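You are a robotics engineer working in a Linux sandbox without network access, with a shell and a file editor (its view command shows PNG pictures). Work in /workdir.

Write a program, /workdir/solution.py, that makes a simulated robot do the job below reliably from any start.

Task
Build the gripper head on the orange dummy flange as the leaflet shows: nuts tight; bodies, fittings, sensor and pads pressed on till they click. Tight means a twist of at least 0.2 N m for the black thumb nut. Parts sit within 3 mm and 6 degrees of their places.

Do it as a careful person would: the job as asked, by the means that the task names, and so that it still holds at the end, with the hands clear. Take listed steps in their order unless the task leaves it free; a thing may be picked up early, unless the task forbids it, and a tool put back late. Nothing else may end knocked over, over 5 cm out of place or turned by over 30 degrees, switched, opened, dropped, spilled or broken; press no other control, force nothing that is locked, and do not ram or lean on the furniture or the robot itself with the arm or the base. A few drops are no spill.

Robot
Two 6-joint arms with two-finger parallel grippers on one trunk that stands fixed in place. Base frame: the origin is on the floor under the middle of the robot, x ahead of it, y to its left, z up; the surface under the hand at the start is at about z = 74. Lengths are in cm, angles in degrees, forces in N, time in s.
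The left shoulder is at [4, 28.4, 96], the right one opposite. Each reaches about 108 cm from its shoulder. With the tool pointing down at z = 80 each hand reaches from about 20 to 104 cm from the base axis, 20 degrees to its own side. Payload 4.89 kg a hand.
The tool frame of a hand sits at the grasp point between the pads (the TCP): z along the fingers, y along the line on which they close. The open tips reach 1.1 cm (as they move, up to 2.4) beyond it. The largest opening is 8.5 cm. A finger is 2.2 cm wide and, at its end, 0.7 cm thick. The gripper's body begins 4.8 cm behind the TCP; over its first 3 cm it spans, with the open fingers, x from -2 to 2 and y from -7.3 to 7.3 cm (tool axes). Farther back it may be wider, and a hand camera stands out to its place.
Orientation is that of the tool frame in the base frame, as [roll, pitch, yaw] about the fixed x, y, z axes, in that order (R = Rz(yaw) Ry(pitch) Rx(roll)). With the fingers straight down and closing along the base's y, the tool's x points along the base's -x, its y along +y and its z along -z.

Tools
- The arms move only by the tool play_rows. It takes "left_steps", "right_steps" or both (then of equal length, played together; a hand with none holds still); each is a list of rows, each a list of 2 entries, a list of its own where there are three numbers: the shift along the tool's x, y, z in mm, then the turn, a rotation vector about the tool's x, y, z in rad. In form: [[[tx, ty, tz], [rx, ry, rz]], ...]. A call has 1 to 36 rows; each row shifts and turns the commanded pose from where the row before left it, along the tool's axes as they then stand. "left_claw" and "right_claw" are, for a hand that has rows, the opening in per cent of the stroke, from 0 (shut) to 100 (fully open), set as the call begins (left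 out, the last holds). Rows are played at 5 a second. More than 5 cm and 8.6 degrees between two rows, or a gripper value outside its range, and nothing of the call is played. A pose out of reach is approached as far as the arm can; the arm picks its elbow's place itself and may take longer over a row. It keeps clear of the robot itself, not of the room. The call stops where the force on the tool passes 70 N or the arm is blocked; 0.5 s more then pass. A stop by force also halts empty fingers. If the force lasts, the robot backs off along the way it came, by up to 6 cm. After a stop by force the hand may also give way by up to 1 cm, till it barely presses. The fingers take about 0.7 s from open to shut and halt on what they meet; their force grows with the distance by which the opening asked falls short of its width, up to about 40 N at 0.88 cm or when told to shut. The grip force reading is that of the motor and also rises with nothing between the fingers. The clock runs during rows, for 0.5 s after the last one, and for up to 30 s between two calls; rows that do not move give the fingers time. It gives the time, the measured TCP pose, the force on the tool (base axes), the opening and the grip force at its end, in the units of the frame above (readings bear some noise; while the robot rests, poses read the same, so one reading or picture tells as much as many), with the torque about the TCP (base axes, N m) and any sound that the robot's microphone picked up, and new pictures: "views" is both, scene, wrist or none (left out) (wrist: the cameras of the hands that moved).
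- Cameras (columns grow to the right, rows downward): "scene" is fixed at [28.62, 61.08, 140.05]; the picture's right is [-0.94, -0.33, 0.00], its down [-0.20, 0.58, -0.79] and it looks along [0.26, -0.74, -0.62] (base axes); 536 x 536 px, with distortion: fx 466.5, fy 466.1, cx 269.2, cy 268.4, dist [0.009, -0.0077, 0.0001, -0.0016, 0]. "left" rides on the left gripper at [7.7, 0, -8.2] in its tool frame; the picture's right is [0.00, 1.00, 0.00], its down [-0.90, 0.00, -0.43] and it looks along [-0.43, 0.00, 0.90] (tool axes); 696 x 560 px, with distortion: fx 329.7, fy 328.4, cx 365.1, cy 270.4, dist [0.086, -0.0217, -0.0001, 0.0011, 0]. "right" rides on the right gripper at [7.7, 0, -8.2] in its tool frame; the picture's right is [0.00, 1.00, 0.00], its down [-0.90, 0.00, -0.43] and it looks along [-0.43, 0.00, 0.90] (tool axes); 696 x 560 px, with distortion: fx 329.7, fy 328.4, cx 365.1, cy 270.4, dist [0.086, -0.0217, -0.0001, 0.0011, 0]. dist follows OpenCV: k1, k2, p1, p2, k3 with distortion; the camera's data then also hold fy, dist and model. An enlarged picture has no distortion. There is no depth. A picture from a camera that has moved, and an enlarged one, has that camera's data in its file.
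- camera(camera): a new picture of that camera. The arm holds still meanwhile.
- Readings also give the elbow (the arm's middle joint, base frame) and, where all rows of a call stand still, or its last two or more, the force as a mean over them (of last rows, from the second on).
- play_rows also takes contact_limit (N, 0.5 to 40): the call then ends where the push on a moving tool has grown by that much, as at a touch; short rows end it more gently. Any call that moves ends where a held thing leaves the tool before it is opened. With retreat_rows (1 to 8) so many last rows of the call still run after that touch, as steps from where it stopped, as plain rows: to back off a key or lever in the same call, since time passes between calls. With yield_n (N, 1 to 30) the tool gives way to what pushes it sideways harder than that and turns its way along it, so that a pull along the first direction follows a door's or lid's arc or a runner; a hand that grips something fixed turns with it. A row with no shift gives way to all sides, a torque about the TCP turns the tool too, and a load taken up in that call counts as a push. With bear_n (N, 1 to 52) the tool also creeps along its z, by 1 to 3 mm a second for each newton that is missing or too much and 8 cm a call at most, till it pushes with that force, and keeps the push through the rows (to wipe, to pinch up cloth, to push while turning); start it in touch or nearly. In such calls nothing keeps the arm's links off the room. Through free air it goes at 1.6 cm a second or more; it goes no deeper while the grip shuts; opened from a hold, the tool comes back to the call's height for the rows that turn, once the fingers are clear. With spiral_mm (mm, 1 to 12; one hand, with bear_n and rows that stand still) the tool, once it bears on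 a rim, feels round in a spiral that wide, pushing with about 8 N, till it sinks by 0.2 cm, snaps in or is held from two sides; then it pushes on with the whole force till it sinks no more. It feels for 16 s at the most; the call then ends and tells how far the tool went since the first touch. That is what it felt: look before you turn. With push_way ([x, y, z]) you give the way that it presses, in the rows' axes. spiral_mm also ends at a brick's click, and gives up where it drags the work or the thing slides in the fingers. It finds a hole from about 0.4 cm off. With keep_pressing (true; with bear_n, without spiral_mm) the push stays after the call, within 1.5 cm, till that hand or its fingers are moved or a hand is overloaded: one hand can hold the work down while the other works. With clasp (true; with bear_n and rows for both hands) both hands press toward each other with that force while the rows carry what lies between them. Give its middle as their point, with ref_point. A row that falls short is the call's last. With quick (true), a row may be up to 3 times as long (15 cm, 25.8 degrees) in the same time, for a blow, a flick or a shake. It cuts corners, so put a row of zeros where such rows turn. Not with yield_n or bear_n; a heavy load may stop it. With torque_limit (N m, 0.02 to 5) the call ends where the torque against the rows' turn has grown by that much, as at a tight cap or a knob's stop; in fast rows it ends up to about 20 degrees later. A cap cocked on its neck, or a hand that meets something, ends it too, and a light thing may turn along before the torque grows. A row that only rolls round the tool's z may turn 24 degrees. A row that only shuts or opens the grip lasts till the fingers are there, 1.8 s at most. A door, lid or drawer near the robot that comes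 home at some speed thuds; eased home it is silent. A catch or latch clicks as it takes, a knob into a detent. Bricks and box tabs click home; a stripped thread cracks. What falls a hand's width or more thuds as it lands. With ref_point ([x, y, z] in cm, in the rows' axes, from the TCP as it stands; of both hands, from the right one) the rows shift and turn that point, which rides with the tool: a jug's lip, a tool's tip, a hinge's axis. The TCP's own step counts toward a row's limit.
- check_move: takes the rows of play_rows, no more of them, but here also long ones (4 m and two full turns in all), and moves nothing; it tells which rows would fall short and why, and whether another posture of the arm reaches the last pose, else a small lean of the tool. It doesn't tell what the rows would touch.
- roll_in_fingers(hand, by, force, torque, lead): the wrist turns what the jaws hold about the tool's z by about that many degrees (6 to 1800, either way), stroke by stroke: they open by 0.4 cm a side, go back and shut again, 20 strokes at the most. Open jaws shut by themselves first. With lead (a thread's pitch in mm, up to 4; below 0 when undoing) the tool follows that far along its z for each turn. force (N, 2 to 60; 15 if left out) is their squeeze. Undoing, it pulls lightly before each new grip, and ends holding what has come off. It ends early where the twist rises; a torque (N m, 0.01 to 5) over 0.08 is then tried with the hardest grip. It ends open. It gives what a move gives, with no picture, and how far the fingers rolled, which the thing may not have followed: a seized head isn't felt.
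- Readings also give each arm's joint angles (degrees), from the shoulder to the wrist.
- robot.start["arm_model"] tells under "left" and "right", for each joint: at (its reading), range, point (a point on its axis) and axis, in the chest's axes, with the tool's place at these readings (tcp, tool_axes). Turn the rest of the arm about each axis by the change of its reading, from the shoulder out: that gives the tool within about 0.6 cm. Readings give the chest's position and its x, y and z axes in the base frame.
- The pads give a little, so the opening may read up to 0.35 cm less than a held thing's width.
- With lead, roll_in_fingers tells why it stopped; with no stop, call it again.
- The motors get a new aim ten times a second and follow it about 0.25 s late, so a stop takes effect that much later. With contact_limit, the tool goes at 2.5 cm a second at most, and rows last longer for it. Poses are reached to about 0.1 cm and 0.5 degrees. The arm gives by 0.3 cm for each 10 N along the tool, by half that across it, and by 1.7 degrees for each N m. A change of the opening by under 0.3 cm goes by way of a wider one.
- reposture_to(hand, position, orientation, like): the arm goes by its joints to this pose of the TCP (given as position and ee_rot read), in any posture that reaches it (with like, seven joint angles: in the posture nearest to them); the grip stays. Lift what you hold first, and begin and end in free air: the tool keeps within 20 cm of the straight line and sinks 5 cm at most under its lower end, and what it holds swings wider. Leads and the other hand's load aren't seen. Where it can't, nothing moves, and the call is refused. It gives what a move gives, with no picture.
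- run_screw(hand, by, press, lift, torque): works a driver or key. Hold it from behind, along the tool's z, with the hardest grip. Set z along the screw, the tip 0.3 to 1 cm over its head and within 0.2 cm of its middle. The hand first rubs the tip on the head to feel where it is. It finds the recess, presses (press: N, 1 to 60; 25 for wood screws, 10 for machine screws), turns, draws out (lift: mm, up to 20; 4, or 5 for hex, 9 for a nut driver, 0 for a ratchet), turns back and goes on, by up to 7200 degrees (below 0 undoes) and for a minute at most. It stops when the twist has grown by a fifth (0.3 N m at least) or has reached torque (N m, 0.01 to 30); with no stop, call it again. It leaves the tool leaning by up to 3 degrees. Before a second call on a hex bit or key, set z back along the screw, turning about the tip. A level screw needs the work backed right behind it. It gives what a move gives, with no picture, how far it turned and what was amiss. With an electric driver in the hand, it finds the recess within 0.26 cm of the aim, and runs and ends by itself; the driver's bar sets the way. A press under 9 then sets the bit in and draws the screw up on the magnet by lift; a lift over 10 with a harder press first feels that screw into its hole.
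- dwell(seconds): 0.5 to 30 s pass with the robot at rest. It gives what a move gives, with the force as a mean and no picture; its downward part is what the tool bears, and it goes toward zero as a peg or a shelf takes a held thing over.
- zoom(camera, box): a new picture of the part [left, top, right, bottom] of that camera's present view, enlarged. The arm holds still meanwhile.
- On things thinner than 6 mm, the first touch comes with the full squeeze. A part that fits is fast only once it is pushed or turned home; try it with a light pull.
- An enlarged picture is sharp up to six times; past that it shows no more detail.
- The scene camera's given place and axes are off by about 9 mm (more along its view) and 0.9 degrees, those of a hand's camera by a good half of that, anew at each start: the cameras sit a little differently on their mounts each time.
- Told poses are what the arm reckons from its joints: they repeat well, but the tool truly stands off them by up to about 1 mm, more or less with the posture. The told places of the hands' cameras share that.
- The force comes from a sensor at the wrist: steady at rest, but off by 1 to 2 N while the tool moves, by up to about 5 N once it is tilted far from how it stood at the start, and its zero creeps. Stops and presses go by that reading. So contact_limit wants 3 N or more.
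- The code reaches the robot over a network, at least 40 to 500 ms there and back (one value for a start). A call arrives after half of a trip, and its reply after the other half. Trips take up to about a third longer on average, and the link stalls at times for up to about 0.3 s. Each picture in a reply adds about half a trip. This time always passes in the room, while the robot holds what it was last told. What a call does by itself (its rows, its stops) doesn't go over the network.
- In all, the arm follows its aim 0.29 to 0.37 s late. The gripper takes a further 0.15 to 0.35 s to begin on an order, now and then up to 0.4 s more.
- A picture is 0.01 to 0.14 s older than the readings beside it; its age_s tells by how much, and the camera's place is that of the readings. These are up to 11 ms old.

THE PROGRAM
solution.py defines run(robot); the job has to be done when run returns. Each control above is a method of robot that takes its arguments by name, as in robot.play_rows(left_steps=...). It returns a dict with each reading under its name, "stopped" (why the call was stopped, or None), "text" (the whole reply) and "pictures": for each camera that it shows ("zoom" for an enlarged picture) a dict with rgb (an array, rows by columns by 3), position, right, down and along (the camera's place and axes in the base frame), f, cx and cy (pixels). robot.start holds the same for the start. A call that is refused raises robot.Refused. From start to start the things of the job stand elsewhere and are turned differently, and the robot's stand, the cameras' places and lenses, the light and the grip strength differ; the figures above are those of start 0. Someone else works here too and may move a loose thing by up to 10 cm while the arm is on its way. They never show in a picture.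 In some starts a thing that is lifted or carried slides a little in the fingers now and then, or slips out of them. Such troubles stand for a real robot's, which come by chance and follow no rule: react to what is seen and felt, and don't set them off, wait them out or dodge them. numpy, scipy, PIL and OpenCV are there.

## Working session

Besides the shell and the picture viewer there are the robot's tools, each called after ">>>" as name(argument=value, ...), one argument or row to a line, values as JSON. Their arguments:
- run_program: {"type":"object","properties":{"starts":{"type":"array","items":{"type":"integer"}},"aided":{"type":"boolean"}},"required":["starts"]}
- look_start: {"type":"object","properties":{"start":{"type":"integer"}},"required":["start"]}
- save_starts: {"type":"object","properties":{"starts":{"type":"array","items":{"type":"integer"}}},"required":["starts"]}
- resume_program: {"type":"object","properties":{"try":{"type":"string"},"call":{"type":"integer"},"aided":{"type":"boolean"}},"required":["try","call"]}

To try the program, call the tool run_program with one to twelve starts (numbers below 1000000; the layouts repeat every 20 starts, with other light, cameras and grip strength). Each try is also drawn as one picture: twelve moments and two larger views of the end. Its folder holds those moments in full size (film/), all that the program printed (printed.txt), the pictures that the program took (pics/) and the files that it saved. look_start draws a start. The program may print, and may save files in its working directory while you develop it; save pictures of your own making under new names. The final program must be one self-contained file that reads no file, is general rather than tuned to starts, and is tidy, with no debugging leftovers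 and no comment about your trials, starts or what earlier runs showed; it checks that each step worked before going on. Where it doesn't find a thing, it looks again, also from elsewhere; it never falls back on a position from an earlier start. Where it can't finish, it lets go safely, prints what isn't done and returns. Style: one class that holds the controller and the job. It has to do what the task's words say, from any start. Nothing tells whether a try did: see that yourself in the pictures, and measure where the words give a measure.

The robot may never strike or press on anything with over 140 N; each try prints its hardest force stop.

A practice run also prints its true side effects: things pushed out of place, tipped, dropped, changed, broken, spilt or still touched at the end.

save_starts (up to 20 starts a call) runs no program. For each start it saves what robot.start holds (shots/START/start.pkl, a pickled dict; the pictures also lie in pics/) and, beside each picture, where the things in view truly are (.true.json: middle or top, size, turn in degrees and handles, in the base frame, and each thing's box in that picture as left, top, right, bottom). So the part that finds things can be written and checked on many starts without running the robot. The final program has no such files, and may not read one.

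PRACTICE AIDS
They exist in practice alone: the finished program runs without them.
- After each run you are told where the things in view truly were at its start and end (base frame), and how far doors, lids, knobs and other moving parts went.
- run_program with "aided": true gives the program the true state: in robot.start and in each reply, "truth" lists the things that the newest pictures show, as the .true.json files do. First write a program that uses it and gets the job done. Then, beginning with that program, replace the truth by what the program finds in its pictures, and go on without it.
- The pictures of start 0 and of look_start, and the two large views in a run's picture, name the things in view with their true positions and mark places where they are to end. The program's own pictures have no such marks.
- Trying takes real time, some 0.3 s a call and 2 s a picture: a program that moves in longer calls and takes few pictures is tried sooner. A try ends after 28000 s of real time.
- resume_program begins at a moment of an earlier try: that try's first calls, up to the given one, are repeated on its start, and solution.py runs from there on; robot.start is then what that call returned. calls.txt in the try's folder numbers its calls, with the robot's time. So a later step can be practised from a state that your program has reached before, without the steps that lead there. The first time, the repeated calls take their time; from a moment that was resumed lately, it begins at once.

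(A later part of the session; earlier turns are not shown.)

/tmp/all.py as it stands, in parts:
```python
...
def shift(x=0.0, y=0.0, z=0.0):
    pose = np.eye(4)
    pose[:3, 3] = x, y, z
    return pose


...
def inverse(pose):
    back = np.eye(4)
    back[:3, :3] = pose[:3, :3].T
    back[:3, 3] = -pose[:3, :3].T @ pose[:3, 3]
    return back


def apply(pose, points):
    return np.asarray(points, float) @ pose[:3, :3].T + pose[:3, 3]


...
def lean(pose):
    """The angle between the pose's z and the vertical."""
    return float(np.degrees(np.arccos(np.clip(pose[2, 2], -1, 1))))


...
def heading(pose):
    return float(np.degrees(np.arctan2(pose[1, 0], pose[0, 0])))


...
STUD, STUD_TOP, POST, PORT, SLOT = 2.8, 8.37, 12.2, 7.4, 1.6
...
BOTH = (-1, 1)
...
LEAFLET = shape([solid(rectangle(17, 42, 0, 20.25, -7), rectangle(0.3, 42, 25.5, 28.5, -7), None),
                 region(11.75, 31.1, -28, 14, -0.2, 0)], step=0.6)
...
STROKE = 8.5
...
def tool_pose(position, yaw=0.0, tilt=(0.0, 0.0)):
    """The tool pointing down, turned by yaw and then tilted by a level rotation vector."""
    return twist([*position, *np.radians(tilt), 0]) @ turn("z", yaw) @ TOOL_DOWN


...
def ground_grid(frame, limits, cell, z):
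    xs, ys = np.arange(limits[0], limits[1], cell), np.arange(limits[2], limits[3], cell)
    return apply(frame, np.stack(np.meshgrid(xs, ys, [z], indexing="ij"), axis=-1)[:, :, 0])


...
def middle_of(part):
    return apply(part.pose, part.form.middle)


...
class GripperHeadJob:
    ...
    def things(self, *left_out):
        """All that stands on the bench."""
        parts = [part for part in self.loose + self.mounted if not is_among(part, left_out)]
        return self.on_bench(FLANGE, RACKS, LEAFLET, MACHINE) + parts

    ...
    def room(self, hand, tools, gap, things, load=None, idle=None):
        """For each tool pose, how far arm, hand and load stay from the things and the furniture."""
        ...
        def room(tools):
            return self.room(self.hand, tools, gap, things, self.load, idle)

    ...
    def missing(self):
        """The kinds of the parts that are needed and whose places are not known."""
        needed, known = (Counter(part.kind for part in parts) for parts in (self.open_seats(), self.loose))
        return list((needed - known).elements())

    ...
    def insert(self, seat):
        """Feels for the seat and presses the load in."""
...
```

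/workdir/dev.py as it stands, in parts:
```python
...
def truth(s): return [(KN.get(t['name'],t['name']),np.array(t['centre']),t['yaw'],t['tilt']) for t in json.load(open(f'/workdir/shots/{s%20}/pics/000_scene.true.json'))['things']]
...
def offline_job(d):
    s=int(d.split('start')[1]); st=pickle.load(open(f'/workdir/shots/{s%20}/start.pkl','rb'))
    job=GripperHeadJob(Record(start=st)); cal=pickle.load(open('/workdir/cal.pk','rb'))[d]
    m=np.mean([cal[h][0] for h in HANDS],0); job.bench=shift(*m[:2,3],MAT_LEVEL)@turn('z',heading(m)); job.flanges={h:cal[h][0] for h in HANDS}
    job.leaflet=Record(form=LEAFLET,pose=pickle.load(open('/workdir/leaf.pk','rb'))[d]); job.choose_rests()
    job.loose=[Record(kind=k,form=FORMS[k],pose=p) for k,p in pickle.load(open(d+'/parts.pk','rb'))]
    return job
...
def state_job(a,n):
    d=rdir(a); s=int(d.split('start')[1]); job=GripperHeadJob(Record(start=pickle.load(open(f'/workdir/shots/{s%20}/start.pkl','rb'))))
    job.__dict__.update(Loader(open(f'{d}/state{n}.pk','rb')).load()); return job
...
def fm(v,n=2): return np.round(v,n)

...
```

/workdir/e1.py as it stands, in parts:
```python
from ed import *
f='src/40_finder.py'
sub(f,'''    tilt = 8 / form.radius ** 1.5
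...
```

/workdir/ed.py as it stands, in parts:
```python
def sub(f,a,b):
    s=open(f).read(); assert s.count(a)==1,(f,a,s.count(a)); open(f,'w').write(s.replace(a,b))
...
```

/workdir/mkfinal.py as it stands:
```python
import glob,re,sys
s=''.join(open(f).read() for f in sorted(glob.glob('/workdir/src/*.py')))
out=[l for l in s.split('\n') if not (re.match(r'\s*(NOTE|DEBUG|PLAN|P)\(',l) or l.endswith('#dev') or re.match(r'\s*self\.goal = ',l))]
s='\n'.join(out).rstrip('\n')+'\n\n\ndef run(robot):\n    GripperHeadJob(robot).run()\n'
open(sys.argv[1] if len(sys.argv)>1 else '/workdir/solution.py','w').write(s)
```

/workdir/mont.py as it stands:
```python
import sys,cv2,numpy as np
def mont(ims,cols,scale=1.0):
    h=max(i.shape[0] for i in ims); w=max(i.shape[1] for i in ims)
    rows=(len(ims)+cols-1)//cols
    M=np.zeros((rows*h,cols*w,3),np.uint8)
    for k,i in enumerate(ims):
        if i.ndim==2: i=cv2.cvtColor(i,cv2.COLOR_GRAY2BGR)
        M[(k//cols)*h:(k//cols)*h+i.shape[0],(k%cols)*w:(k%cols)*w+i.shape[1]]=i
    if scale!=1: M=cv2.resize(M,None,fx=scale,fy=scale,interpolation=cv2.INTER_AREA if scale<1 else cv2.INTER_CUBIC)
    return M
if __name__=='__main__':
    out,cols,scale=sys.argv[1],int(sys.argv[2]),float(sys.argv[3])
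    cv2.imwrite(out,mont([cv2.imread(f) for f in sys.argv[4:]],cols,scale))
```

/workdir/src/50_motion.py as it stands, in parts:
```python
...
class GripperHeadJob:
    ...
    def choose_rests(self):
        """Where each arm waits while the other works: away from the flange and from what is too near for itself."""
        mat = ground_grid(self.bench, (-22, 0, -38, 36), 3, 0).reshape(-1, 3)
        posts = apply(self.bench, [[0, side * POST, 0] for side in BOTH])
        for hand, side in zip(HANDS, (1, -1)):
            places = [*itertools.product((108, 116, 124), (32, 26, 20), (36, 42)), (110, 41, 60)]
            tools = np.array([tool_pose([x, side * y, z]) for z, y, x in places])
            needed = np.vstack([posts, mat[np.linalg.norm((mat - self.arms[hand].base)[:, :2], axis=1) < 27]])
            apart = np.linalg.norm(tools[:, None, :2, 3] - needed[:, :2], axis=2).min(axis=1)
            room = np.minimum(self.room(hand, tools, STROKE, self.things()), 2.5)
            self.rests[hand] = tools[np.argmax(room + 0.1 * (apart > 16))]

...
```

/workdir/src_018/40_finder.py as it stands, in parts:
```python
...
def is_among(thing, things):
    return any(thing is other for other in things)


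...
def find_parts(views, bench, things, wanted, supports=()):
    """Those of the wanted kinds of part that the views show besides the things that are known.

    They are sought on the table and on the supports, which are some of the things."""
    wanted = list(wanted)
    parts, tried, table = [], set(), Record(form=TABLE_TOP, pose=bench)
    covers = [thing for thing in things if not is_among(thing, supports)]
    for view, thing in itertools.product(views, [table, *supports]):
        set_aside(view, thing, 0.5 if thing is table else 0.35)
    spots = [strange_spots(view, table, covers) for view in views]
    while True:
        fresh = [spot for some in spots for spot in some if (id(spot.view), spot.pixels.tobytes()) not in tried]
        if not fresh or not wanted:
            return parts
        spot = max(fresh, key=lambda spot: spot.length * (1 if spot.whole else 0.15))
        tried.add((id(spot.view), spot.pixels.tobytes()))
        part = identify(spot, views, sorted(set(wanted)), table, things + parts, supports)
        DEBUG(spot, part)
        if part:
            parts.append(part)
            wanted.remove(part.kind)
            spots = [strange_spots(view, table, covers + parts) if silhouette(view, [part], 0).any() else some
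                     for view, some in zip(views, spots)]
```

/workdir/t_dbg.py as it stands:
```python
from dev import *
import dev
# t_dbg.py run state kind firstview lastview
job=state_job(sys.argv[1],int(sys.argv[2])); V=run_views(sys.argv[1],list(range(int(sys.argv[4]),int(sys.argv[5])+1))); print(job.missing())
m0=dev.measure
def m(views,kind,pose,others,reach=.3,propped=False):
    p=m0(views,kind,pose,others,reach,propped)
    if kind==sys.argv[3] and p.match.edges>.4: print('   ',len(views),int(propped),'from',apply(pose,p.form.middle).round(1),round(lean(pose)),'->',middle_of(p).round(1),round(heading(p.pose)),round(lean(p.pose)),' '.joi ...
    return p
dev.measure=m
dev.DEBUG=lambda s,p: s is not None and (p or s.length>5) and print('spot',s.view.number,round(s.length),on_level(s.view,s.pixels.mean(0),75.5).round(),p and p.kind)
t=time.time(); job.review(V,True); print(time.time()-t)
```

View /workdir/v/a.png

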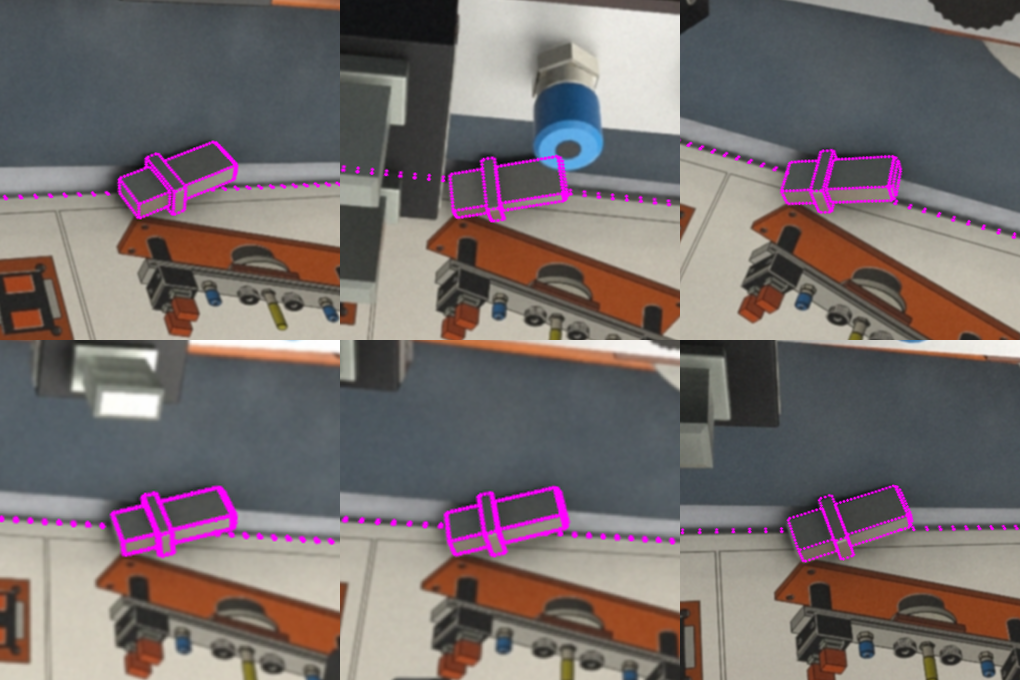

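```bash
cd /workdir && export OMP_NUM_THREADS=1; cat ed.py; python - <<'E'
from ed import sub
sub('40_finder.py','''    covers = [thing for thing in things if not is_among(thing, supports)]
''','''    covers = [Record(form=thing.form, pose=thing.pose @ shift(1.5 * bool(supports and thing.form is LEAFLET)))
              for thing in things if not is_among(thing, supports)]
''')
E
python t_dbg.py 019_136 664 jaw 160 162 2>&1 | grep -v "False False" | tail -30;  python t_dbg.py 019_136 664 jaw 172 174 2>&1 | grep -v "False False" | tail -30
```

```text
def sub(f,a,b):
    s=open(f).read(); assert s.count(a)==1,(f,a,s.count(a)); open(f,'w').write(s.replace(a,b))
def between(f,a,b,new):
    """replace from a up to (not including) b"""
    s=open(f).read(); i=s.index(a); j=s.index(b,i+1) if b else len(s); open(f,'w').write(s[:i]+new+s[j:])
['jaw']
spot 162 10 [[ 86. -21.  76.]] None
spot 162 9 [[ 92. -25.  76.]] None
spot 161 6 [[ 89. -19.  76.]] None
spot 160 10 [[ 87. -25.  76.]] None
12.122937440872192
['jaw']
spot 174 12 [[90. -4. 76.]] None
spot 172 11 [[ 86. -19.  76.]] None
spot 173 9 [[ 89. -21.  76.]] None
spot 174 5 [[ 86. -21.  76.]] None
21.173052549362183Traceback (most recent call last):
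  File "<stdin>", line 2, in <module>
  File "/workdir/ed.py", line 2, in sub
    s=open(f).read(); assert s.count(a)==1,(f,a,s.count(a)); open(f,'w').write(s.replace(a,b))
      ~~~~^^^
FileNotFoundError: [Errno 2] No such file or directory: '40_finder.py'
```

```bash
cd /workdir && export OMP_NUM_THREADS=1; python - <<'E'
from ed import sub
sub('src/40_finder.py','''    covers = [thing for thing in things if not is_among(thing, supports)]
''','''    covers = [Record(form=thing.form, pose=thing.pose @ shift(1.5 * bool(supports and thing.form is LEAFLET)))
              for thing in things if not is_among(thing, supports)]
''')
E
python t_dbg.py 019_136 664 jaw 160 162 2>&1 | grep -v "False False" | tail -30;  python t_dbg.py 019_136 664 jaw 172 174 2>&1 | grep -v "False False" | tail -30
```

```text
['jaw']
spot 161 17 [[ 97. -12.  76.]] None
    3 1 from [104.1 -43.3  75. ] 97 -> [104.5 -43.7  75.2] -96 99 ed 0.57 ex 1.00 le 4.34 co 1.00 me 2.34 True 1.93
spot 162 100 [[ 99. -20.  76.]] jaw
4.170465469360352
['jaw']
spot 174 103 [[ 98. -12.  76.]] None
spot 173 14 [[97. -5. 76.]] None
spot 172 81 [[ 99. -13.  76.]] None
spot 174 12 [[90. -4. 76.]] None
spot 172 11 [[ 86. -19.  76.]] None
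spot 173 9 [[ 89. -21.  76.]] None
spot 174 5 [[ 86. -21.  76.]] None
spot 173 24 [[ 97. -20.  76.]] None
30.71922540664673
```

```bash
cd /workdir && export OMP_NUM_THREADS=1; python - <<'E'
from ed import sub
sub('src/40_finder.py','''    covers = [Record(form=thing.form, pose=thing.pose @ shift(1.5 * bool(supports and thing.form is LEAFLET)))
              for thing in things if not is_among(thing, supports)]
''','''    covers = [thing for thing in things if not is_among(thing, supports)]
''')
E
cat > /tmp/q.py <<'E'
import sys; sys.path.insert(0,'/workdir')
from dev import *
for r,n in (('019_122',431),('019_134',237)):
    job=state_job(r,n); print(job.bench[:3,3],heading(job.bench), {h:a.base for h,a in job.arms.items()}); job.leaflet=None; job.loose=[]; job.mounted=[]
    mat = ground_grid(job.bench, (-22, 0, -38, 36), 3, 0).reshape(-1, 3); posts = apply(job.bench, [[0, side * POST, 0] for side in BOTH])
    hand,side='right',-1
    places=[(108,32,36),(110,41,60),(112,40,56),(114,38,56),(116,36,58),(120,36,60),(110,38,62),(112,42,45),(112,42,36),(112,38,30)]
    tools = np.array([tool_pose([x, side * y, z]) for z, y, x in places])
    needed = np.vstack([posts, mat[np.linalg.norm((mat - job.arms[hand].base)[:, :2], axis=1) < 27]])
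    apart = np.linalg.norm(tools[:, None, :2, 3] - needed[:, :2], axis=2).min(axis=1)
    for p,a,b in zip(places,apart,job.room(hand, tools, STROKE, job.things())): print(p,round(a,1),round(b,1))
E
python /tmp/q.py
```

```text
[ 46.985 -12.12   74.2  ] 0.1890185773946331 {'left': array([ 5.98, 42.01, 96.  ]), 'right': array([  5.98, -41.99,  96.  ])}
(108, 32, 36) 5.0 3.0
(110, 41, 60) 21.1 2.2
(112, 40, 56) 18.1 3.0
(114, 38, 56) 16.4 3.0
(116, 36, 58) 16.0 3.0
(120, 36, 60) 17.5 3.0
(110, 38, 62) 20.3 3.0
(112, 42, 45) 13.9 3.0
(112, 42, 36) 5.0 3.0
(112, 38, 30) 1.1 3.0
[ 46.93  -12.022  74.2  ] 0.3840390165463675 {'left': array([ 6.  , 41.99, 95.99]), 'right': array([  6.  , -42.01,  95.99])}
(108, 32, 36) 4.9 3.0
(110, 41, 60) 21.2 2.1
(112, 40, 56) 18.2 3.0
(114, 38, 56) 16.5 3.0
(116, 36, 58) 16.1 3.0
(120, 36, 60) 17.5 3.0
(110, 38, 62) 20.4 3.0
(112, 42, 45) 13.9 2.9
(112, 42, 36) 5.0 3.0
(112, 38, 30) 1.1 3.0
```

```bash
cd /workdir && export OMP_NUM_THREADS=1; sed -i 's/(110, 41, 60)\]/(112, 40, 56)]/' src/50_motion.py; python t_route.py 019_122:431 019_134:237; cat t_plan.py; ls runs | grep -E "^00[67]" | tr '\n' ' '
```

```text
[array([ 36.,  32., 108.]), array([ 56., -40., 112.])]
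019_122:431 pad left cost 15 w 2.3/2.3 slopes 0,0 grip [-0.  -0.   2.8]
  to 21 0.0s
  carry 18 0.1s
  carry 18 0.0s
[array([ 36.,  32., 108.]), array([ 56., -40., 112.])]
019_134:237 fitting left cost 4 w 1.58/1.58 slopes 0,0 grip [-0.   0.   4.2]
  to 22 0.0s
  carry 14 0.1s
  carry 14 0.1s
from dev import *
for a in sys.argv[1:]:
    d=glob.glob(f'runs/00[67]_start{a}')[0]; job=offline_job(d); out=[]; t=time.time()
    for p in job.loose: p.pose=grounded(p,job.bench)
    for seat in job.seats: seat.pose=job.bench@seat.place
    for seat in job.seats:
        for k in range(3):
            pl=job.choose(seat)
            out.append((pl.part if pl else seat).kind[:2]+(f' {pl.hand[0]}{pl.cost:.0f}'+(f'/{slope(pl.take):.0f},{slope(pl.put):.0f}' if slope(pl.put)>5 else '')+('' if pl.goal is seat else f' DET{lean(pl.goal.pose):.0f}') if pl else f' NONE'))
            if not pl: break
            job.hand=pl.hand; job.forget(pl.part)
            if pl.goal is seat: break
            job.loose.append(pl.goal)
        job.mounted.append(seat)
    print(a,job.bench[:2,3].round(),round(time.time()-t),'|'.join(out),flush=True)
006_start22 006_start31 007_start20 007_start23 007_start25 007_start26 007_start27 007_start28 007_start29 007_start30 007_start33 007_start34 007_start35 007_start38 
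```

```bash
cd /workdir && export OMP_NUM_THREADS=1; sed -i "s/print(a,job.bench\[:2,3\].round(),/print(a,job.bench[:2,3].round(),[r[:3,3].tolist() for r in job.rests.values()],/" t_plan.py; (python t_plan.py 22 31 20 23 25 26 27 > o1.txt 2>&1 &  python t_plan.py 28 29 30 33 34 35 38 > o2.txt 2>&1; wait); cat o1.txt o2.txt
```

```text
22 [ 47. -12.] [[36.0, 32.0, 108.0], [56.0, -40.0, 112.0]] 33 pl r21|be r6|nu r4|nu l8|bo l1|bo r7|fi l4|fi l0|se r9|ja r7|ja l10|ja r17|ja r30/15,15|pa l15|pa l12|pa l20|pa r55/30,30
31 [ 87. -12.] [[36.0, 32.0, 108.0], [36.0, -32.0, 108.0]] 45 ja r39/15,15 DET0|pl r55/15,15|be r8|nu r4|nu l28/15,15|bo r6|bo l23/15,15|fi r5|fi r35/30,30|se r6|ja r7|ja r8|ja r41/30,30|ja NONE|pa r10|pa r10|pa r40/15,15|pa r62/15,15
20 [ 62. -12.] [[36.0, 32.0, 108.0], [36.0, -32.0, 108.0]] 60 pl r22|be r6|nu l8|nu l4|bo l1|bo r31|fi r2|fi r17/15,15|se l9|ja l8|ja r11|ja r5|ja r7|pa r10|pa r24|pa r24|pa r34/15,15
23 [ 67. -12.] [[36.0, 32.0, 108.0], [36.0, -32.0, 108.0]] 41 pl NONE|be l10|nu l4|nu r8|bo r1|bo l5|fi l9|fi r39/30,30|se r6|ja r7|ja r7|ja r12|ja r13|pa r10|pa r11|pa r25|pa r59/15,15
25 [ 72. -12.] [[36.0, 32.0, 108.0], [36.0, -32.0, 108.0]] 63 pl l21|be l6|nu l4|nu l4|bo r4|bo l5|fi r5|fi r2|se r6|ja r7|ja r8|ja r24/15,15|ja r43/30,30|pa r10|pa r47/15,15|pa r40/15,15|pa r67/30,30
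26 [ 62. -12.] [[36.0, 32.0, 108.0], [36.0, -32.0, 108.0]] 56 pl r23|be l10|nu l4|nu l4|bo l1|bo l2|fi l0|fi l0|se r24/15,15|ja r7|ja r8|ja r8|ja r28/15,15|pa r11|pa r12|pa r11|pa r32/15,15
27 [ 72. -17.] [[36.0, 32.0, 108.0], [36.0, -32.0, 108.0]] 44 pl l22|be l5|nu r8|nu l8|bo r5|bo l5|fi r7|fi r16/15,15|se r21/15,15|ja r7|ja r7|ja r6|ja r10|pa r10|pa r12|pa r31/15,15|pa r49/15,15
28 [ 62. -22.] [[36.0, 32.0, 108.0], [36.0, -32.0, 108.0]] 60 pl l20|be l19|nu l5|nu r11|bo r1|bo r2|fi r1|fi r89 DET0|fi l4|se r10|ja r7|ja r7|ja r24/15,15|ja r26/15,15|pa r10|pa r26|pa r19|pa r31/15,15
29 [ 72. -12.] [[36.0, 32.0, 108.0], [36.0, -32.0, 108.0]] 65 pl l22|be l5|nu r8|nu r46/30,30|bo r0|bo l4|fi r5|fi r1|se r6|ja r7|ja r7|ja r11|ja r153/45,45 DET0|ja l10|pa r14|pa r24|pa r52/30,30|pa r60/15,15
30 [ 77. -12.] [[36.0, 32.0, 108.0], [36.0, -32.0, 108.0]] 46 pl r22|be r7|nu r4|nu l8|bo r4|bo l5|fi r5|fi r17/15,15|se r143/16,17 DET92|se r75/61,30|ja r7|ja r7|ja r8|ja r13|pa r10|pa r11|pa r12|pa r86/15,15
33 [ 67. -12.] [[36.0, 32.0, 108.0], [36.0, -32.0, 108.0]] 52 pl l21|be l6|nu l4|nu l14|bo r4|bo l6|fi r5|se r28/15,15 DET0|fi r85/31,60|se l9|ja r11|ja r7|ja r20|ja r41/30,30|pa r10|pa r11|pa r46/15,15|pa r51/30,30
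34 [ 47. -12.] [[36.0, 32.0, 108.0], [56.0, -40.0, 112.0]] 39 pl r22|be r6|nu r4|nu l8|bo l5|bo r21/15,15|fi l4|fi l0|se r27/15,15|ja l8|ja l5|ja l7|ja l28/15,15|pa l11|pa r29|pa r31/15,15|pa r46/15,15
35 [ 62. -12.] [[36.0, 32.0, 108.0], [36.0, -32.0, 108.0]] 59 pl r21|be r35|nu r6|nu l8|bo l1|bo r6|fi r1|fi r1|se l9|ja l6|ja l7|ja r10|ja r7|pa r11|pa r14|pa r32/15,15|pa r40/15,15
38 [ 77. -17.] [[36.0, 32.0, 108.0], [36.0, -32.0, 108.0]] 31 pl r22|be r8|nu r4|nu r4|bo r3|bo r17/14,15|fi r1|fi r16/15,15|se r20/15,15|ja r7|ja r7|ja r6|ja r28/15,15|pa r12|pa r10|pa r38/15,15|pa r55/30,30
```

```bash
cd /workdir && export OMP_NUM_THREADS=1; cat > /tmp/q.py <<'E'
import sys; sys.path.insert(0,'/workdir')
from dev import *
for a,kind in ((31,'jaw'),(23,'plate')):
    d=glob.glob(f'runs/00[67]_start{a}')[0]; job=offline_job(d)
    print(a,job.missing(),[(fm(apply(inverse(job.bench),middle_of(p)),1),round(lean(p.pose)),round(heading(p.pose))) for p in job.loose if p.kind==kind])
    print([(fm(apply(inverse(job.bench),t[1]),1),t[2:]) for t in truth(a) if t[0]==kind])
E
python /tmp/q.py; grep "^==" runs/018_start43/log.txt | head -4;  grep "^==" runs/019_start131/log.txt | grep jaw
```

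```text
31 ['jaw'] [(array([-17.7, -34.6,   2.3]), 0, 92), (array([-19.8, -16.7,   2.4]), 0, 172), (array([  8.7, -12.9,   2.4]), 1, 80)]
[(array([ 5. , -3. ,  2.3]), (-146.0, 0)), (array([-19.8, -16.9,   2.3]), (172.0, 0)), (array([-17.8, -34.7,   2.3]), (-87.0, 0)), (array([  8.6, -13.1,   2.3]), (79.0, 0))]
23 [] [(array([21.4, 26.3,  0.2]), 1, 139)]
[(array([21.3, 26.4,  0.2]), (-41.0, 0))]
== 42 plate None
== 57 plate None
== 72 plate plate lean 0 left cost 54 w 4.8 slopes 15,15 from [81.8 11.1 74.4]
== 88 beam beam lean 0 left cost 6 w 3.62 slopes 0,0 from [55.4 -11.6 75.4]
== 42 plate jaw lean 0 right cost 39 w 0.8 slopes 15,15 from [95.6 -25.1 76.5] DETOUR
== 63 plate jaw lean 0 right cost 44 w 1.6 slopes 0,0 from [92.0 -14.9 76.5] DETOUR
== 392 jaw jaw lean 0 right cost 7 w 0.8 slopes 0,0 from [66.1 -6.3 76.5]
== 406 jaw jaw lean 0 right cost 7 w 1.6 slopes 0,0 from [66.1 11.9 76.5]
== 420 jaw jaw lean 3 right cost 27 w 1.6 slopes 14,15 from [67.1 -28.8 76.5]
== 439 jaw jaw lean 0 right cost 30 w 1.6 slopes 15,15 from [78.2 -13.8 76.5]
== 454 jaw jaw lean 0 right cost 29 w 0.8 slopes 15,15 from [69.2 -46.7 76.5]
```

```bash
cd /workdir && cat src/10_geometry.py src/45_grips.py
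```

```text
"""Builds the gripper head on the dummy flange, in the order of the leaflet.

Every thing is known by its shape.  The hand cameras are calibrated on the flange, the parts are found by
matching their edges in the pictures, and each part is measured again in the fingers before it is put on.
Lengths are in cm, angles in degrees and poses are 4 x 4 matrices in the base frame.
"""
import functools
import itertools
import re
from collections import Counter
from types import SimpleNamespace as Record

import cv2
import numpy as np
from scipy.spatial.transform import Rotation

# ---------------------------------------------------------------------------------------------- poses

UP = np.array([0.0, 0.0, 1.0])


def shift(x=0.0, y=0.0, z=0.0):
    pose = np.eye(4)
    pose[:3, 3] = x, y, z
    return pose


def twist(vector):
    """The pose for a shift (cm) and a rotation vector (rad), given as six numbers."""
    pose = shift(*vector[:3])
    pose[:3, :3] = cv2.Rodrigues(np.array(vector[3:], float))[0]
    return pose


def untwist(pose):
    return np.r_[pose[:3, 3], Rotation.from_matrix(pose[:3, :3]).as_rotvec()]


def turn(axis, degrees):
    vector = np.zeros(6)
    vector[3 + "xyz".index(axis)] = np.radians(degrees)
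    return twist(vector)


def inverse(pose):
    back = np.eye(4)
    back[:3, :3] = pose[:3, :3].T
    back[:3, 3] = -pose[:3, :3].T @ pose[:3, 3]
    return back


def apply(pose, points):
    return np.asarray(points, float) @ pose[:3, :3].T + pose[:3, 3]


def moved_to(pose, position):
    moved = pose.copy()
    moved[:3, 3] = position
    return moved


def angle_between(a, b):
    cosine = (np.trace(a[:3, :3].T @ b[:3, :3]) - 1) / 2
    return float(np.degrees(np.arccos(np.clip(cosine, -1, 1))))


def distance(a, b):
    return float(np.linalg.norm(a[:3, 3] - b[:3, 3]))


def is_near(a, b, apart, degrees):
    return distance(a, b) < apart and angle_between(a, b) < degrees


def lean(pose):
    """The angle between the pose's z and the vertical."""
    return float(np.degrees(np.arccos(np.clip(pose[2, 2], -1, 1))))


def is_lying(pose):
    return 30 < lean(pose) < 150


def heading(pose):
    return float(np.degrees(np.arctan2(pose[1, 0], pose[0, 0])))


def unit(vectors):
    return vectors / np.maximum(np.linalg.norm(vectors, axis=-1, keepdims=True), 1e-9)


# --------------------------------------------------------------------------------------------- shapes

def rectangle(length, width, z, x=0.0, y=0.0):
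    return np.array([[x + a * length / 2, y + b * width / 2, z] for a, b in ((1, 1), (-1, 1), (-1, -1), (1, -1))])


def circle(diameter, z, x=0.0, y=0.0, sides=20):
    angles = np.arange(sides) * 2 * np.pi / sides
    return np.c_[x + diameter / 2 * np.cos(angles), y + diameter / 2 * np.sin(angles), np.full(sides, float(z))]


def solid(foot, top, colour):
    """The convex piece between two outlines that both run anticlockwise."""
    sides = unit(np.cross(np.roll(foot, -1, 0) - foot, top - foot))
    cap = unit(np.cross(top[1] - top[0], top[2] - top[1]))
    normals = np.vstack([sides, -cap, cap])
    offsets = np.einsum("ij,ij->i", normals, np.vstack([foot, foot[0], top[0]]))
    return Record(foot=foot, top=top, normals=normals, offsets=offsets, colour=colour)


def block(length, width, z0, z1, colour=None, x=0.0, y=0.0):
    return solid(rectangle(length, width, z0, x, y), rectangle(length, width, z1, x, y), colour)


def rod(diameter, z0, z1, colour, x=0.0, y=0.0, sides=20, tip=None):
    return solid(circle(diameter, z0, x, y, sides), circle(tip or diameter, z1, x, y, sides), colour)


def edges_of(pieces, marks):
    """Each edge as (start, end, normal of one face, normal of the other, whether it is a crease)."""
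    for piece in pieces:
        count = len(piece.foot)
        for i in range(count):
            j = (i + 1) % count
            yield piece.foot[i], piece.foot[j], piece.normals[i], piece.normals[-2], True
            yield piece.top[i], piece.top[j], piece.normals[i], piece.normals[-1], True
            yield piece.foot[j], piece.top[j], piece.normals[i], piece.normals[j], count <= 6
    for mark in marks:
        normal = unit(np.cross(mark[1] - mark[0], mark[2] - mark[1]))
        for start, end in zip(mark, np.roll(mark, -1, 0)):
            yield start, end, normal, normal, True


def fractions(length, step):
    count = max(1, int(round(length / step)))
    return (np.arange(count) + 0.5) / count


def skin_of(piece, step):
    """Points spread over the faces of a piece, with the normals there."""
    count = len(piece.foot)
    quads = [(piece.foot[i], piece.foot[(i + 1) % count], piece.top[i], piece.top[(i + 1) % count], piece.normals[i])
             for i in range(0, count, 1 if count <= 6 else 2)]
    for ring, normal in ((piece.foot, piece.normals[-2]), (piece.top, piece.normals[-1])):
        a, b, c, d = (ring[k * count // 4] for k in range(4))
        quads.append((a, b, d, c, normal))
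    points, normals = [], []
    for a, b, c, d, normal in quads:
        grid = np.meshgrid(fractions(np.linalg.norm(b - a), step), fractions(np.linalg.norm(c - a), step))
        s, t = (part.reshape(-1, 1) for part in grid)
        points.append((a + (b - a) * s) * (1 - t) + (c + (d - c) * s) * t)
        normals.append(np.tile(normal, (len(s), 1)))
    return np.vstack(points), np.vstack(normals)


def outside(form, points):
    """About how far points, given in the shape's frame, lie outside it; below zero inside."""
    heights = points @ form.normals.T - form.offsets
    return np.maximum.reduceat(heights, form.firsts, axis=1).min(axis=1)


def shape(pieces, marks=(), step=0.2):
    """A shape made of convex pieces and of outlines marked on them, sampled along its edges and faces."""
    form = Record(pieces=pieces, step=step, normals=np.vstack([p.normals for p in pieces]),
                  offsets=np.concatenate([p.offsets for p in pieces]),
                  firsts=np.cumsum([0] + [len(p.offsets) for p in pieces[:-1]]),
                  corners=np.vstack([ring for p in pieces for ring in (p.foot, p.top)]))
    rows = []
    for start, end, one, other, crease in edges_of(pieces, marks):
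        length = np.linalg.norm(end - start)
        stops = fractions(length, step)
        common = np.r_[(end - start) / length, one, other, crease, length / len(stops)]
        rows.append(np.c_[start + stops[:, None] * (end - start), np.tile(common, (len(stops), 1))])
    rows = np.vstack(rows)
    form.points, form.along, form.one, form.other = rows[:, 0:3], rows[:, 3:6], rows[:, 6:9], rows[:, 9:12]
    form.crease, form.length = rows[:, 12] > 0, rows[:, 13]
    skins = [skin_of(piece, 2 * step) for piece in pieces]
    points, normals = np.vstack([s[0] for s in skins]), np.vstack([s[1] for s in skins])
    colours = np.concatenate([[piece.colour or ""] * len(s[0]) for piece, s in zip(pieces, skins)])
    bare = outside(form, points + 0.03 * normals) > 0
    form.skin, form.skin_normals, form.skin_colours = points[bare], normals[bare], colours[bare]
    cloud = np.vstack([form.corners, form.points, form.skin])
    form.cloud = cloud[np.unique(np.round(cloud / (1.5 * step)), axis=0, return_index=True)[1]]
    form.middle = (form.corners.min(0) + form.corners.max(0)) / 2
    form.radius = float(np.linalg.norm(form.corners - form.middle, axis=1).max())
    return form


def hidden_by(form, points, eye, margin=-0.015):
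    """Which of the points the shape hides from the eye; all in the shape's frame."""
    here = (points @ form.normals.T - form.offsets - margin).astype(np.float32)
    there = (form.normals @ eye - form.offsets - margin).astype(np.float32)
    drop = here - there
    cut = here / np.where(np.abs(drop) < 1e-9, 1e-9, drop)
    enter = np.maximum.reduceat(np.where(drop >= 0, cut, 0), form.firsts, axis=1)
    leave = np.minimum.reduceat(np.where(drop < 0, cut, 1), form.firsts, axis=1)
    return (np.maximum(enter, 0) < np.minimum(leave, 1)).any(axis=1)


# ------------------------------------------------------------------------------------ grips and seats

ROUND = ("nut", "fitting", "sensor")
SLENDER = ("fitting", "sensor", "jaw")
CLICKING = ("body", "fitting", "sensor", "pad")
FLAT = ("plate", "beam")
PUSH = 4.0
MAKESHIFT = 70  # a grip that costs this much will do to lay a part aside, but not to put it on

# For each kind: its widths across y and x where it is held, the heights at which it may be held (best first),
# and how far the finger tips go past that place.
HOLDS = {
    "plate": ((4.8,), (0.4,), 0.25),
    "beam": ((3.62,), (0.7,), 0.45),
    "nut": ((2.56,), (0.96,), 0.6),
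    "body": ((5.38, 3.97), (1.7, 2.4), 1.1),
    "fitting": ((1.58,), (2.95,), 1.15),
    "sensor": ((1.3,), (4.2, 5.2, 3.2, 2.1), 1.6),
    "jaw": ((0.8, 1.6), (3.4, 4.0), 1.3),
    "pad": ((1.5, 2.3), (1.1, 1.8), 0.75),
}


def holds_of(kind):
    """The places at which a kind of part can be held, as frames in it, with their widths and what speaks against each.

    A part that lies badly may also be held end to end or, if it is flat, off its middle or by an edge."""
    form, (widths, heights, _) = FORMS[kind], HOLDS[kind]
    holds = [(shift(z=height) @ turn("z", 90 * quarter), width, 8 * rank + 3 * (kind == "jaw") * quarter)
             for quarter, width in enumerate(widths) for rank, height in enumerate(heights)]
    if kind not in FLAT:
        return holds + [(shift(*form.middle) @ turn("x", 90), 2 * form.middle[2], 25)]
    for side in BOTH:
        holds += [(shift(side * share * form.radius, 0, heights[0]), widths[0], MAKESHIFT + 60 * share)
                  for share in (0.25, 0.45)]
        holds.append((shift(0, side * (widths[0] / 2 - 1), heights[0]) @ turn("x", 90), 2 * heights[0], MAKESHIFT))
    return holds


def grip_table(rows):
    """Grips as columns: the tool's pose in the part's frame and the width when it holds the part, the same two
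    as it comes in, and the cost."""
    return Record(**dict(zip(("tools", "widths", "approaches", "spans", "costs"), map(np.array, zip(*rows)))))


@functools.lru_cache(maxsize=None)
def grips_of(kind):
    """The ways to hold a kind of part with the finger pads flat on it."""
    depth, rows = HOLDS[kind][2], []
    for frame, width, cost in holds_of(kind):
        fingers = hand_balls(width + 0.16)
        for tilt, short, aside in itertools.product(range(-180, 180, 15), (0, 0.3, 0.6, 0.9, 1.15, 1.4),
                                                    (0, -0.55, 0.55, -0.85, 0.85)):
            if depth - short > 0.1:
                tool = frame @ TOOL_DOWN @ turn("y", tilt) @ shift(aside, 0, depth - short - tip_reach(width))
                balls = carried(tool[None], fingers)[0]
                if (outside(FORMS[kind], balls[:, :3]) > balls[:, 3]).all():
                    rows.append((tool, width, tool, width, cost + 12 * short + 26 * aside ** 2))
    return grip_table(rows)


@functools.lru_cache(maxsize=None)
def askew_grips(kind):
    """Makeshift grips for which the hand comes in askew, so that the fingers have to span more than the width."""
    rows = []
    for (frame, width, cost), tilt, roll, yaw, deeper in itertools.product(
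            holds_of(kind), range(-180, 180, 15), range(-30, 31, 10), (0, -20, 20), (-0.6, -0.3, 0, 0.5, 1)):
        square = frame @ TOOL_DOWN @ turn("y", tilt) @ shift(z=HOLDS[kind][2])
        tips = square @ turn("x", roll) @ turn("z", yaw) @ shift(z=deeper)
        x, y, z = apply(inverse(tips), FORMS[kind].cloud).T
        met, held, far = (y[(np.abs(x) < half) & (z < depth)] for half, depth in ((1.2, 0.05), (1.2, -0.35), (4, -4.5)))
        if (roll or yaw) and len(held) and not len(far) and max(np.ptp(met) - 0.3, 0.85 * width) < np.ptp(held) < 7:
            span = np.ceil(4 * np.ptp(met)) / 4
            rows.append((square @ shift(z=deeper - tip_reach(width)), width,
                         tips @ shift(0, (met.min() + met.max()) / 2, -tip_reach(span)), span,
                         MAKESHIFT + cost % MAKESHIFT + abs(roll) + abs(yaw) + 30 * (1 - deeper)))
    return grip_table(rows)


def some_of(table, chosen):
    return Record(**{name: values[chosen] for name, values in vars(table).items()})


def joined(tables):
    return Record(**{name: np.concatenate([getattr(table, name) for table in tables]) for name in vars(tables[0])})


def grips_under(kind, cost):
    return some_of(grips_of(kind), grips_of(kind).costs < cost)


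def alike(kind, pose):
    """The poses in which a part fills the same room as in this one."""
    if kind in ROUND and is_lying(pose):
        pose = pose @ turn("z", np.degrees(np.arctan2(pose[2, 1], pose[2, 0])))
    step = 15 if kind in ROUND and not is_lying(pose) else 180
    return np.array([pose @ turn("z", yaw) for yaw in range(0, 360, step)])


def leaflet_seats():
    """The parts' places in the bench frame, in the leaflet's order, with what each sits on and how deep."""
    def seat(kind, host, depth, x, y, z):
        return Record(kind=kind, form=FORMS[kind], host=host, depth=depth, place=shift(x, y, z) @ turn("z", 90))

    flange = Record(kind="flange", form=FLANGE, place=np.eye(4))
    plate = seat("plate", flange, STUD_TOP - DISC_TOP, 0, 0, DISC_TOP)
    beam = seat("beam", flange, STUD_TOP - PLATE_TOP, 0, 0, PLATE_TOP)
    beam.form = PLAIN_BEAM
    nuts = [seat("nut", flange, STUD_TOP - BEAM_TOP, 0, side * STUD, BEAM_TOP) for side in BOTH]
    bodies = [seat("body", beam, 0.91, 0, side * POST, BEAM_TOP) for side in BOTH]
    fittings = [seat("fitting", beam, 1.0, 0, side * PORT, BEAM_TOP - 1) for side in BOTH]
    sensor = seat("sensor", beam, 1.0, 0, 0, BEAM_TOP - 1)
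    jaws = [seat("jaw", body, 1.41, *(body.place[:3, 3] + [side * SLOT, 0, 1.57])) for body in bodies for side in (1, -1)]
    pads = [seat("pad", jaw, 1.8, *(jaw.place[:3, 3] + 2.8 * UP)) for jaw in jaws]
    return [plate, beam, *nuts, *bodies, *fittings, sensor, *jaws, *pads]


def cheapest(plans):
    return min((plan for plan in plans if plan and np.isfinite(plan.cost)), key=lambda plan: plan.cost, default=None)


def nearest_alike(kind, pose, near):
    """Of the poses in which a part fills the same room, the one that is turned least from another."""
    yaw = heading(inverse(pose) @ near)
    return pose @ turn("z", yaw if kind in ROUND else 180 * round(yaw / 180))


def pushes(part):
    """Ways to push a part along with the finger tips: where they meet it, their direction, and where it ends."""
    points = apply(part.pose, part.form.cloud) - middle_of(part)
    gyration = np.mean(points[:, :2] ** 2) * 1.5
    for yaw, aside in itertools.product(range(0, 360, 30), (0, -0.7, 0.7) if part.form.radius > 3 else (0,)):
        way, across = turn("z", yaw)[:3, :2].T
        met = points[np.abs(points @ across - aside * (points @ across).max()) < 0.5]
        point = middle_of(part) + way * (met @ way).min() + across * aside * (points @ across).max()
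        moved = Record(kind=part.kind, form=part.form, pose=part.pose)
        for _ in range(20):
            middle = middle_of(moved)
            swing = np.cross(UP, apply(moved.pose @ inverse(part.pose), point) - middle)
            step = np.linalg.solve(np.eye(3) + np.outer(swing, swing) / gyration, way * PUSH / 20)
            moved.pose = twist([*(middle + step), 0, 0, swing @ step / gyration]) @ shift(*-middle) @ moved.pose
        yield Record(point=point, way=way, moved=moved)
```

```bash
cd /workdir && python mkfinal.py /tmp/final.py && awk 'length>120{print FILENAME":"FNR":"length": "$0}' src/*.py | grep -v "NOTE(\| P(" ; cat > unused.py <<'E'
import ast,sys,collections
src=open(sys.argv[1]).read(); t=ast.parse(src)
loads=collections.Counter(n.id for n in ast.walk(t) if isinstance(n,ast.Name) and isinstance(n.ctx,ast.Load))
attrs=collections.Counter(n.attr for n in ast.walk(t) if isinstance(n,ast.Attribute) and isinstance(n.ctx,ast.Load))
for n in t.body:
    if isinstance(n,(ast.FunctionDef,ast.ClassDef)) and not loads[n.name]: print('unused def',n.name)
    if isinstance(n,(ast.Import,ast.ImportFrom)):
        for a in n.names:
            if not loads[a.asname or a.name]: print('unused import',a.name)
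    if isinstance(n,ast.Assign):
        for x in ast.walk(n.targets[0]):
            if isinstance(x,ast.Name) and not loads[x.id]: print('unused const',x.id)
    if isinstance(n,ast.ClassDef):
        for m in n.body:
            if isinstance(m,ast.FunctionDef) and not attrs[m.name]: print('unused method',m.name)
for f in ast.walk(t):
    if isinstance(f,ast.FunctionDef):
        L={n.id for n in ast.walk(f) if isinstance(n,ast.Name) and isinstance(n.ctx,ast.Load)}
        S={n.id for n in ast.walk(f) if isinstance(n,ast.Name) and isinstance(n.ctx,ast.Store)}|{a.arg for a in f.args.args}
        if S-L-{'_','self'}: print(f.name,'unused locals',S-L-{'_','self'})
kw={k.arg for n in ast.walk(t) if isinstance(n,ast.Call) and getattr(n.func,'id','')=='Record' for k in n.keywords}|{n.attr for n in ast.walk(t) if isinstance(n,ast.Attribute) and isinstance(n.ctx,ast.Store)}
print('fields never read',[k for k in kw if k and not attrs[k]])
import builtins
defined={n.id for n in ast.walk(t) if isinstance(n,ast.Name) and isinstance(n.ctx,ast.Store)}|{n.name for n in ast.walk(t) if isinstance(n,(ast.FunctionDef,ast.ClassDef,ast.ExceptHandler))}|{n.arg for n in ast.walk(t) if isinstance(n,ast.arg)}|{a.asname or a.name for n in ast.walk(t) if isinstance(n,(ast.Import,ast.ImportFrom)) for a in n.names}
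print('undefined',[k for k in loads if k not in defined and not hasattr(builtins,k)])
E
python unused.py /tmp/final.py; wc /tmp/final.py
```

```text
src/20_models.py:60:125:         [rectangle(1.74, 0.93, 2.98, 0, side * SLOT) for side in BOTH] + [circle(0.58, 0, 1.1 * side)[::-1] for side in BOTH]
src/20_models.py:62:124:            for mark in (rectangle(0.62, 5.04, 2, -2.31), circle(0.6, 2, -1, -1.7, 12), circle(0.6, 2, -1, 1.7, 12))], 0.17),
src/20_models.py:74:121:          solid(rectangle(2.3, 1.5, 2.11), rectangle(2.16, 1.36, 2.18), "orange")], [rectangle(1.7, 0.9, 0)[::-1]], 0.15),
src/30_vision.py:76:121:         index = index[np.where(form.crease[index], np.maximum(one, other) > 0.12, one * other < 0) & (abs(along) < 0.97)]
src/30_vision.py:349:123:         poses = [fit(views, LEAFLET, pose @ offset, [1, 1, 0.02, 0.1, 0.1, 2], (0.5, 0.3, 0.2), others) for offset in some]
src/40_finder.py:32:121:     rest = max((rotation[2, :3] * [a, a, 1] for rotation, _ in RESTS[part.kind] for a in BOTH), key=lambda way: way @ up)
src/40_finder.py:51:122:         cv2.line(covered, *np.rint([pixel - half, pixel + half]).astype(int).tolist(), 1, int(width * ground_scale(view)))
src/40_finder.py:99:123:     if np.linalg.norm(extent) < 0.6 * form.radius or any(tint(sample(spot.view.rgb, near), c).sum() < 15 for c in colours):
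src/40_finder.py:115:121:         found += [tried[k] for k in peaks[np.argsort(-merits[peaks])[:max(period // (90 if kind == "pad" else 180), 1)]]]
src/40_finder.py:127:129:         pose = max((pose @ shift(x) for x in np.arange(-6, 6.1, 0.3)), key=lambda tried: edge_length(views, form, tried, others))
src/40_finder.py:133:126:     sure = min(match.edges, match.colours) > 0.5 and match.edges + match.explained > 1.42 - 0.3 * coloured and match.merit > 2
src/40_finder.py:160:121:         if rough and rough.match.colours > 0.4 and (rough.match.merit > -1 or kind in FLAT and rough.match.edges > 0.45):
src/40_finder.py:165:122:                     part = max(part, measure(views, kind, part.pose @ BEAM_OVER, things), key=lambda one: one.match.merit)
src/42_held.py:17:121:         spin = max((turn("z", yaw) for yaw in range(-30, 30, 5)), key=lambda tried: snugness(view, form, fitted @ tried))
src/45_grips.py:115:122:     jaws = [seat("jaw", body, 1.41, *(body.place[:3, 3] + [side * SLOT, 0, 1.57])) for body in bodies for side in (1, -1)]
src/50_motion.py:84:123:         on_course = (not stopped or "row's line" in stopped) and is_near(tool, self.measured(), 0.5 if stopped else 0.8, 2)
src/60_job.py:20:122:                     room = np.minimum(room, clearance(carried(tools[index], hand_balls(width + 2 * slack)), things) + 0.1)
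src/60_job.py:39:128:             tables.append(Record(**vars(grips), takes=take.tools, openings=take.openings, hands=np.full(len(take.tools), hand)))
src/60_job.py:98:124:             ways = joined([ways] + [some_of(more, np.flatnonzero(more.widths == width)[:30]) for width in set(more.widths)])
src/60_job.py:128:121:         plan = plan or cheapest(self.plan(part, seat) for part in parts) or cheapest(self.detour(part) for part in parts)
src/60_job.py:146:127:         if clearance(points, self.things(*self.loose) + self.on_bench(TABLE_TOP)) < -0.05 or outside(TABLE_TOP, below)[0] > -3:
src/60_job.py:149:133:         turns = np.array([tool_pose([0, 0, 0], yaw, tilt) @ shift(z=-tip_reach(0)) for yaw in range(-90, 270, 45) for tilt in tilts])
src/60_job.py:157:132:                     tools = tools[self.room(hand, drawn_back(stops[stop] @ tools, length), 0, things + [part] * (stop == 0)) > 0.15]
src/60_job.py:162:123:             before, after = (np.linalg.norm(middle_of(one) - apply(self.bench, [-12, 0, 0])) for one in (part, push.moved))
src/70_mount.py:21:134:         paths = [np.array([away(self.tool(), stop) for stop in np.linspace(1, length, int(length))]) for away in (raised, drawn_back)]
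src/70_mount.py:90:130:             found.pose = fit(views[-2:], host.form, expected, [0.3, 0.3, 0.06, 0.3, 0.3, 2], (0.3, 0.2, 0.12, 0.08, 0.06), others)
src/70_mount.py:111:124:         heights = np.r_[[depth + 0.35] * 2, np.arange(depth + 0.25, depth - 0.4, -0.08), np.arange(depth - 0.5, -0.6, -0.2)]
src/70_mount.py:157:135:             home = self.clicks > clicks or height < -0.15 if seat.kind in CLICKING else height < (0.95 if seat.kind == "nut" else 0.25)
src/70_mount.py:161:123:             self.follow([shift(z=-down) @ here for down in np.r_[0, np.arange(0, height + 0.8, 0.1)]], contact_limit=force)
src/70_mount.py:220:127:             pose = fit(views, seat.form, shift(z=rise) @ seat.pose, [0.06, 0.06, 0.3, 1, 1, 3], (0.3, 0.2, 0.12, 0.08), others)
src/70_mount.py:256:134:         return [seat for seat in self.mounted[::-1] if seat.kind != "plate" and not any(other.host is seat for other in self.mounted)]
src/70_mount.py:285:127:                 put = self.rate(self.hand, alike(load.kind, place.pose), inverse(load.grip)[None], [load.width], self.things())
src/70_mount.py:365:129:             print(f"Stopped because {setback}.  Not mounted: {', '.join(seat.kind for seat in self.open_seats()) or 'nothing'}.")
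unused method __init__
unused def run
fields never read ['step']
undefined []
  2048  13325 107654 /tmp/final.py
```

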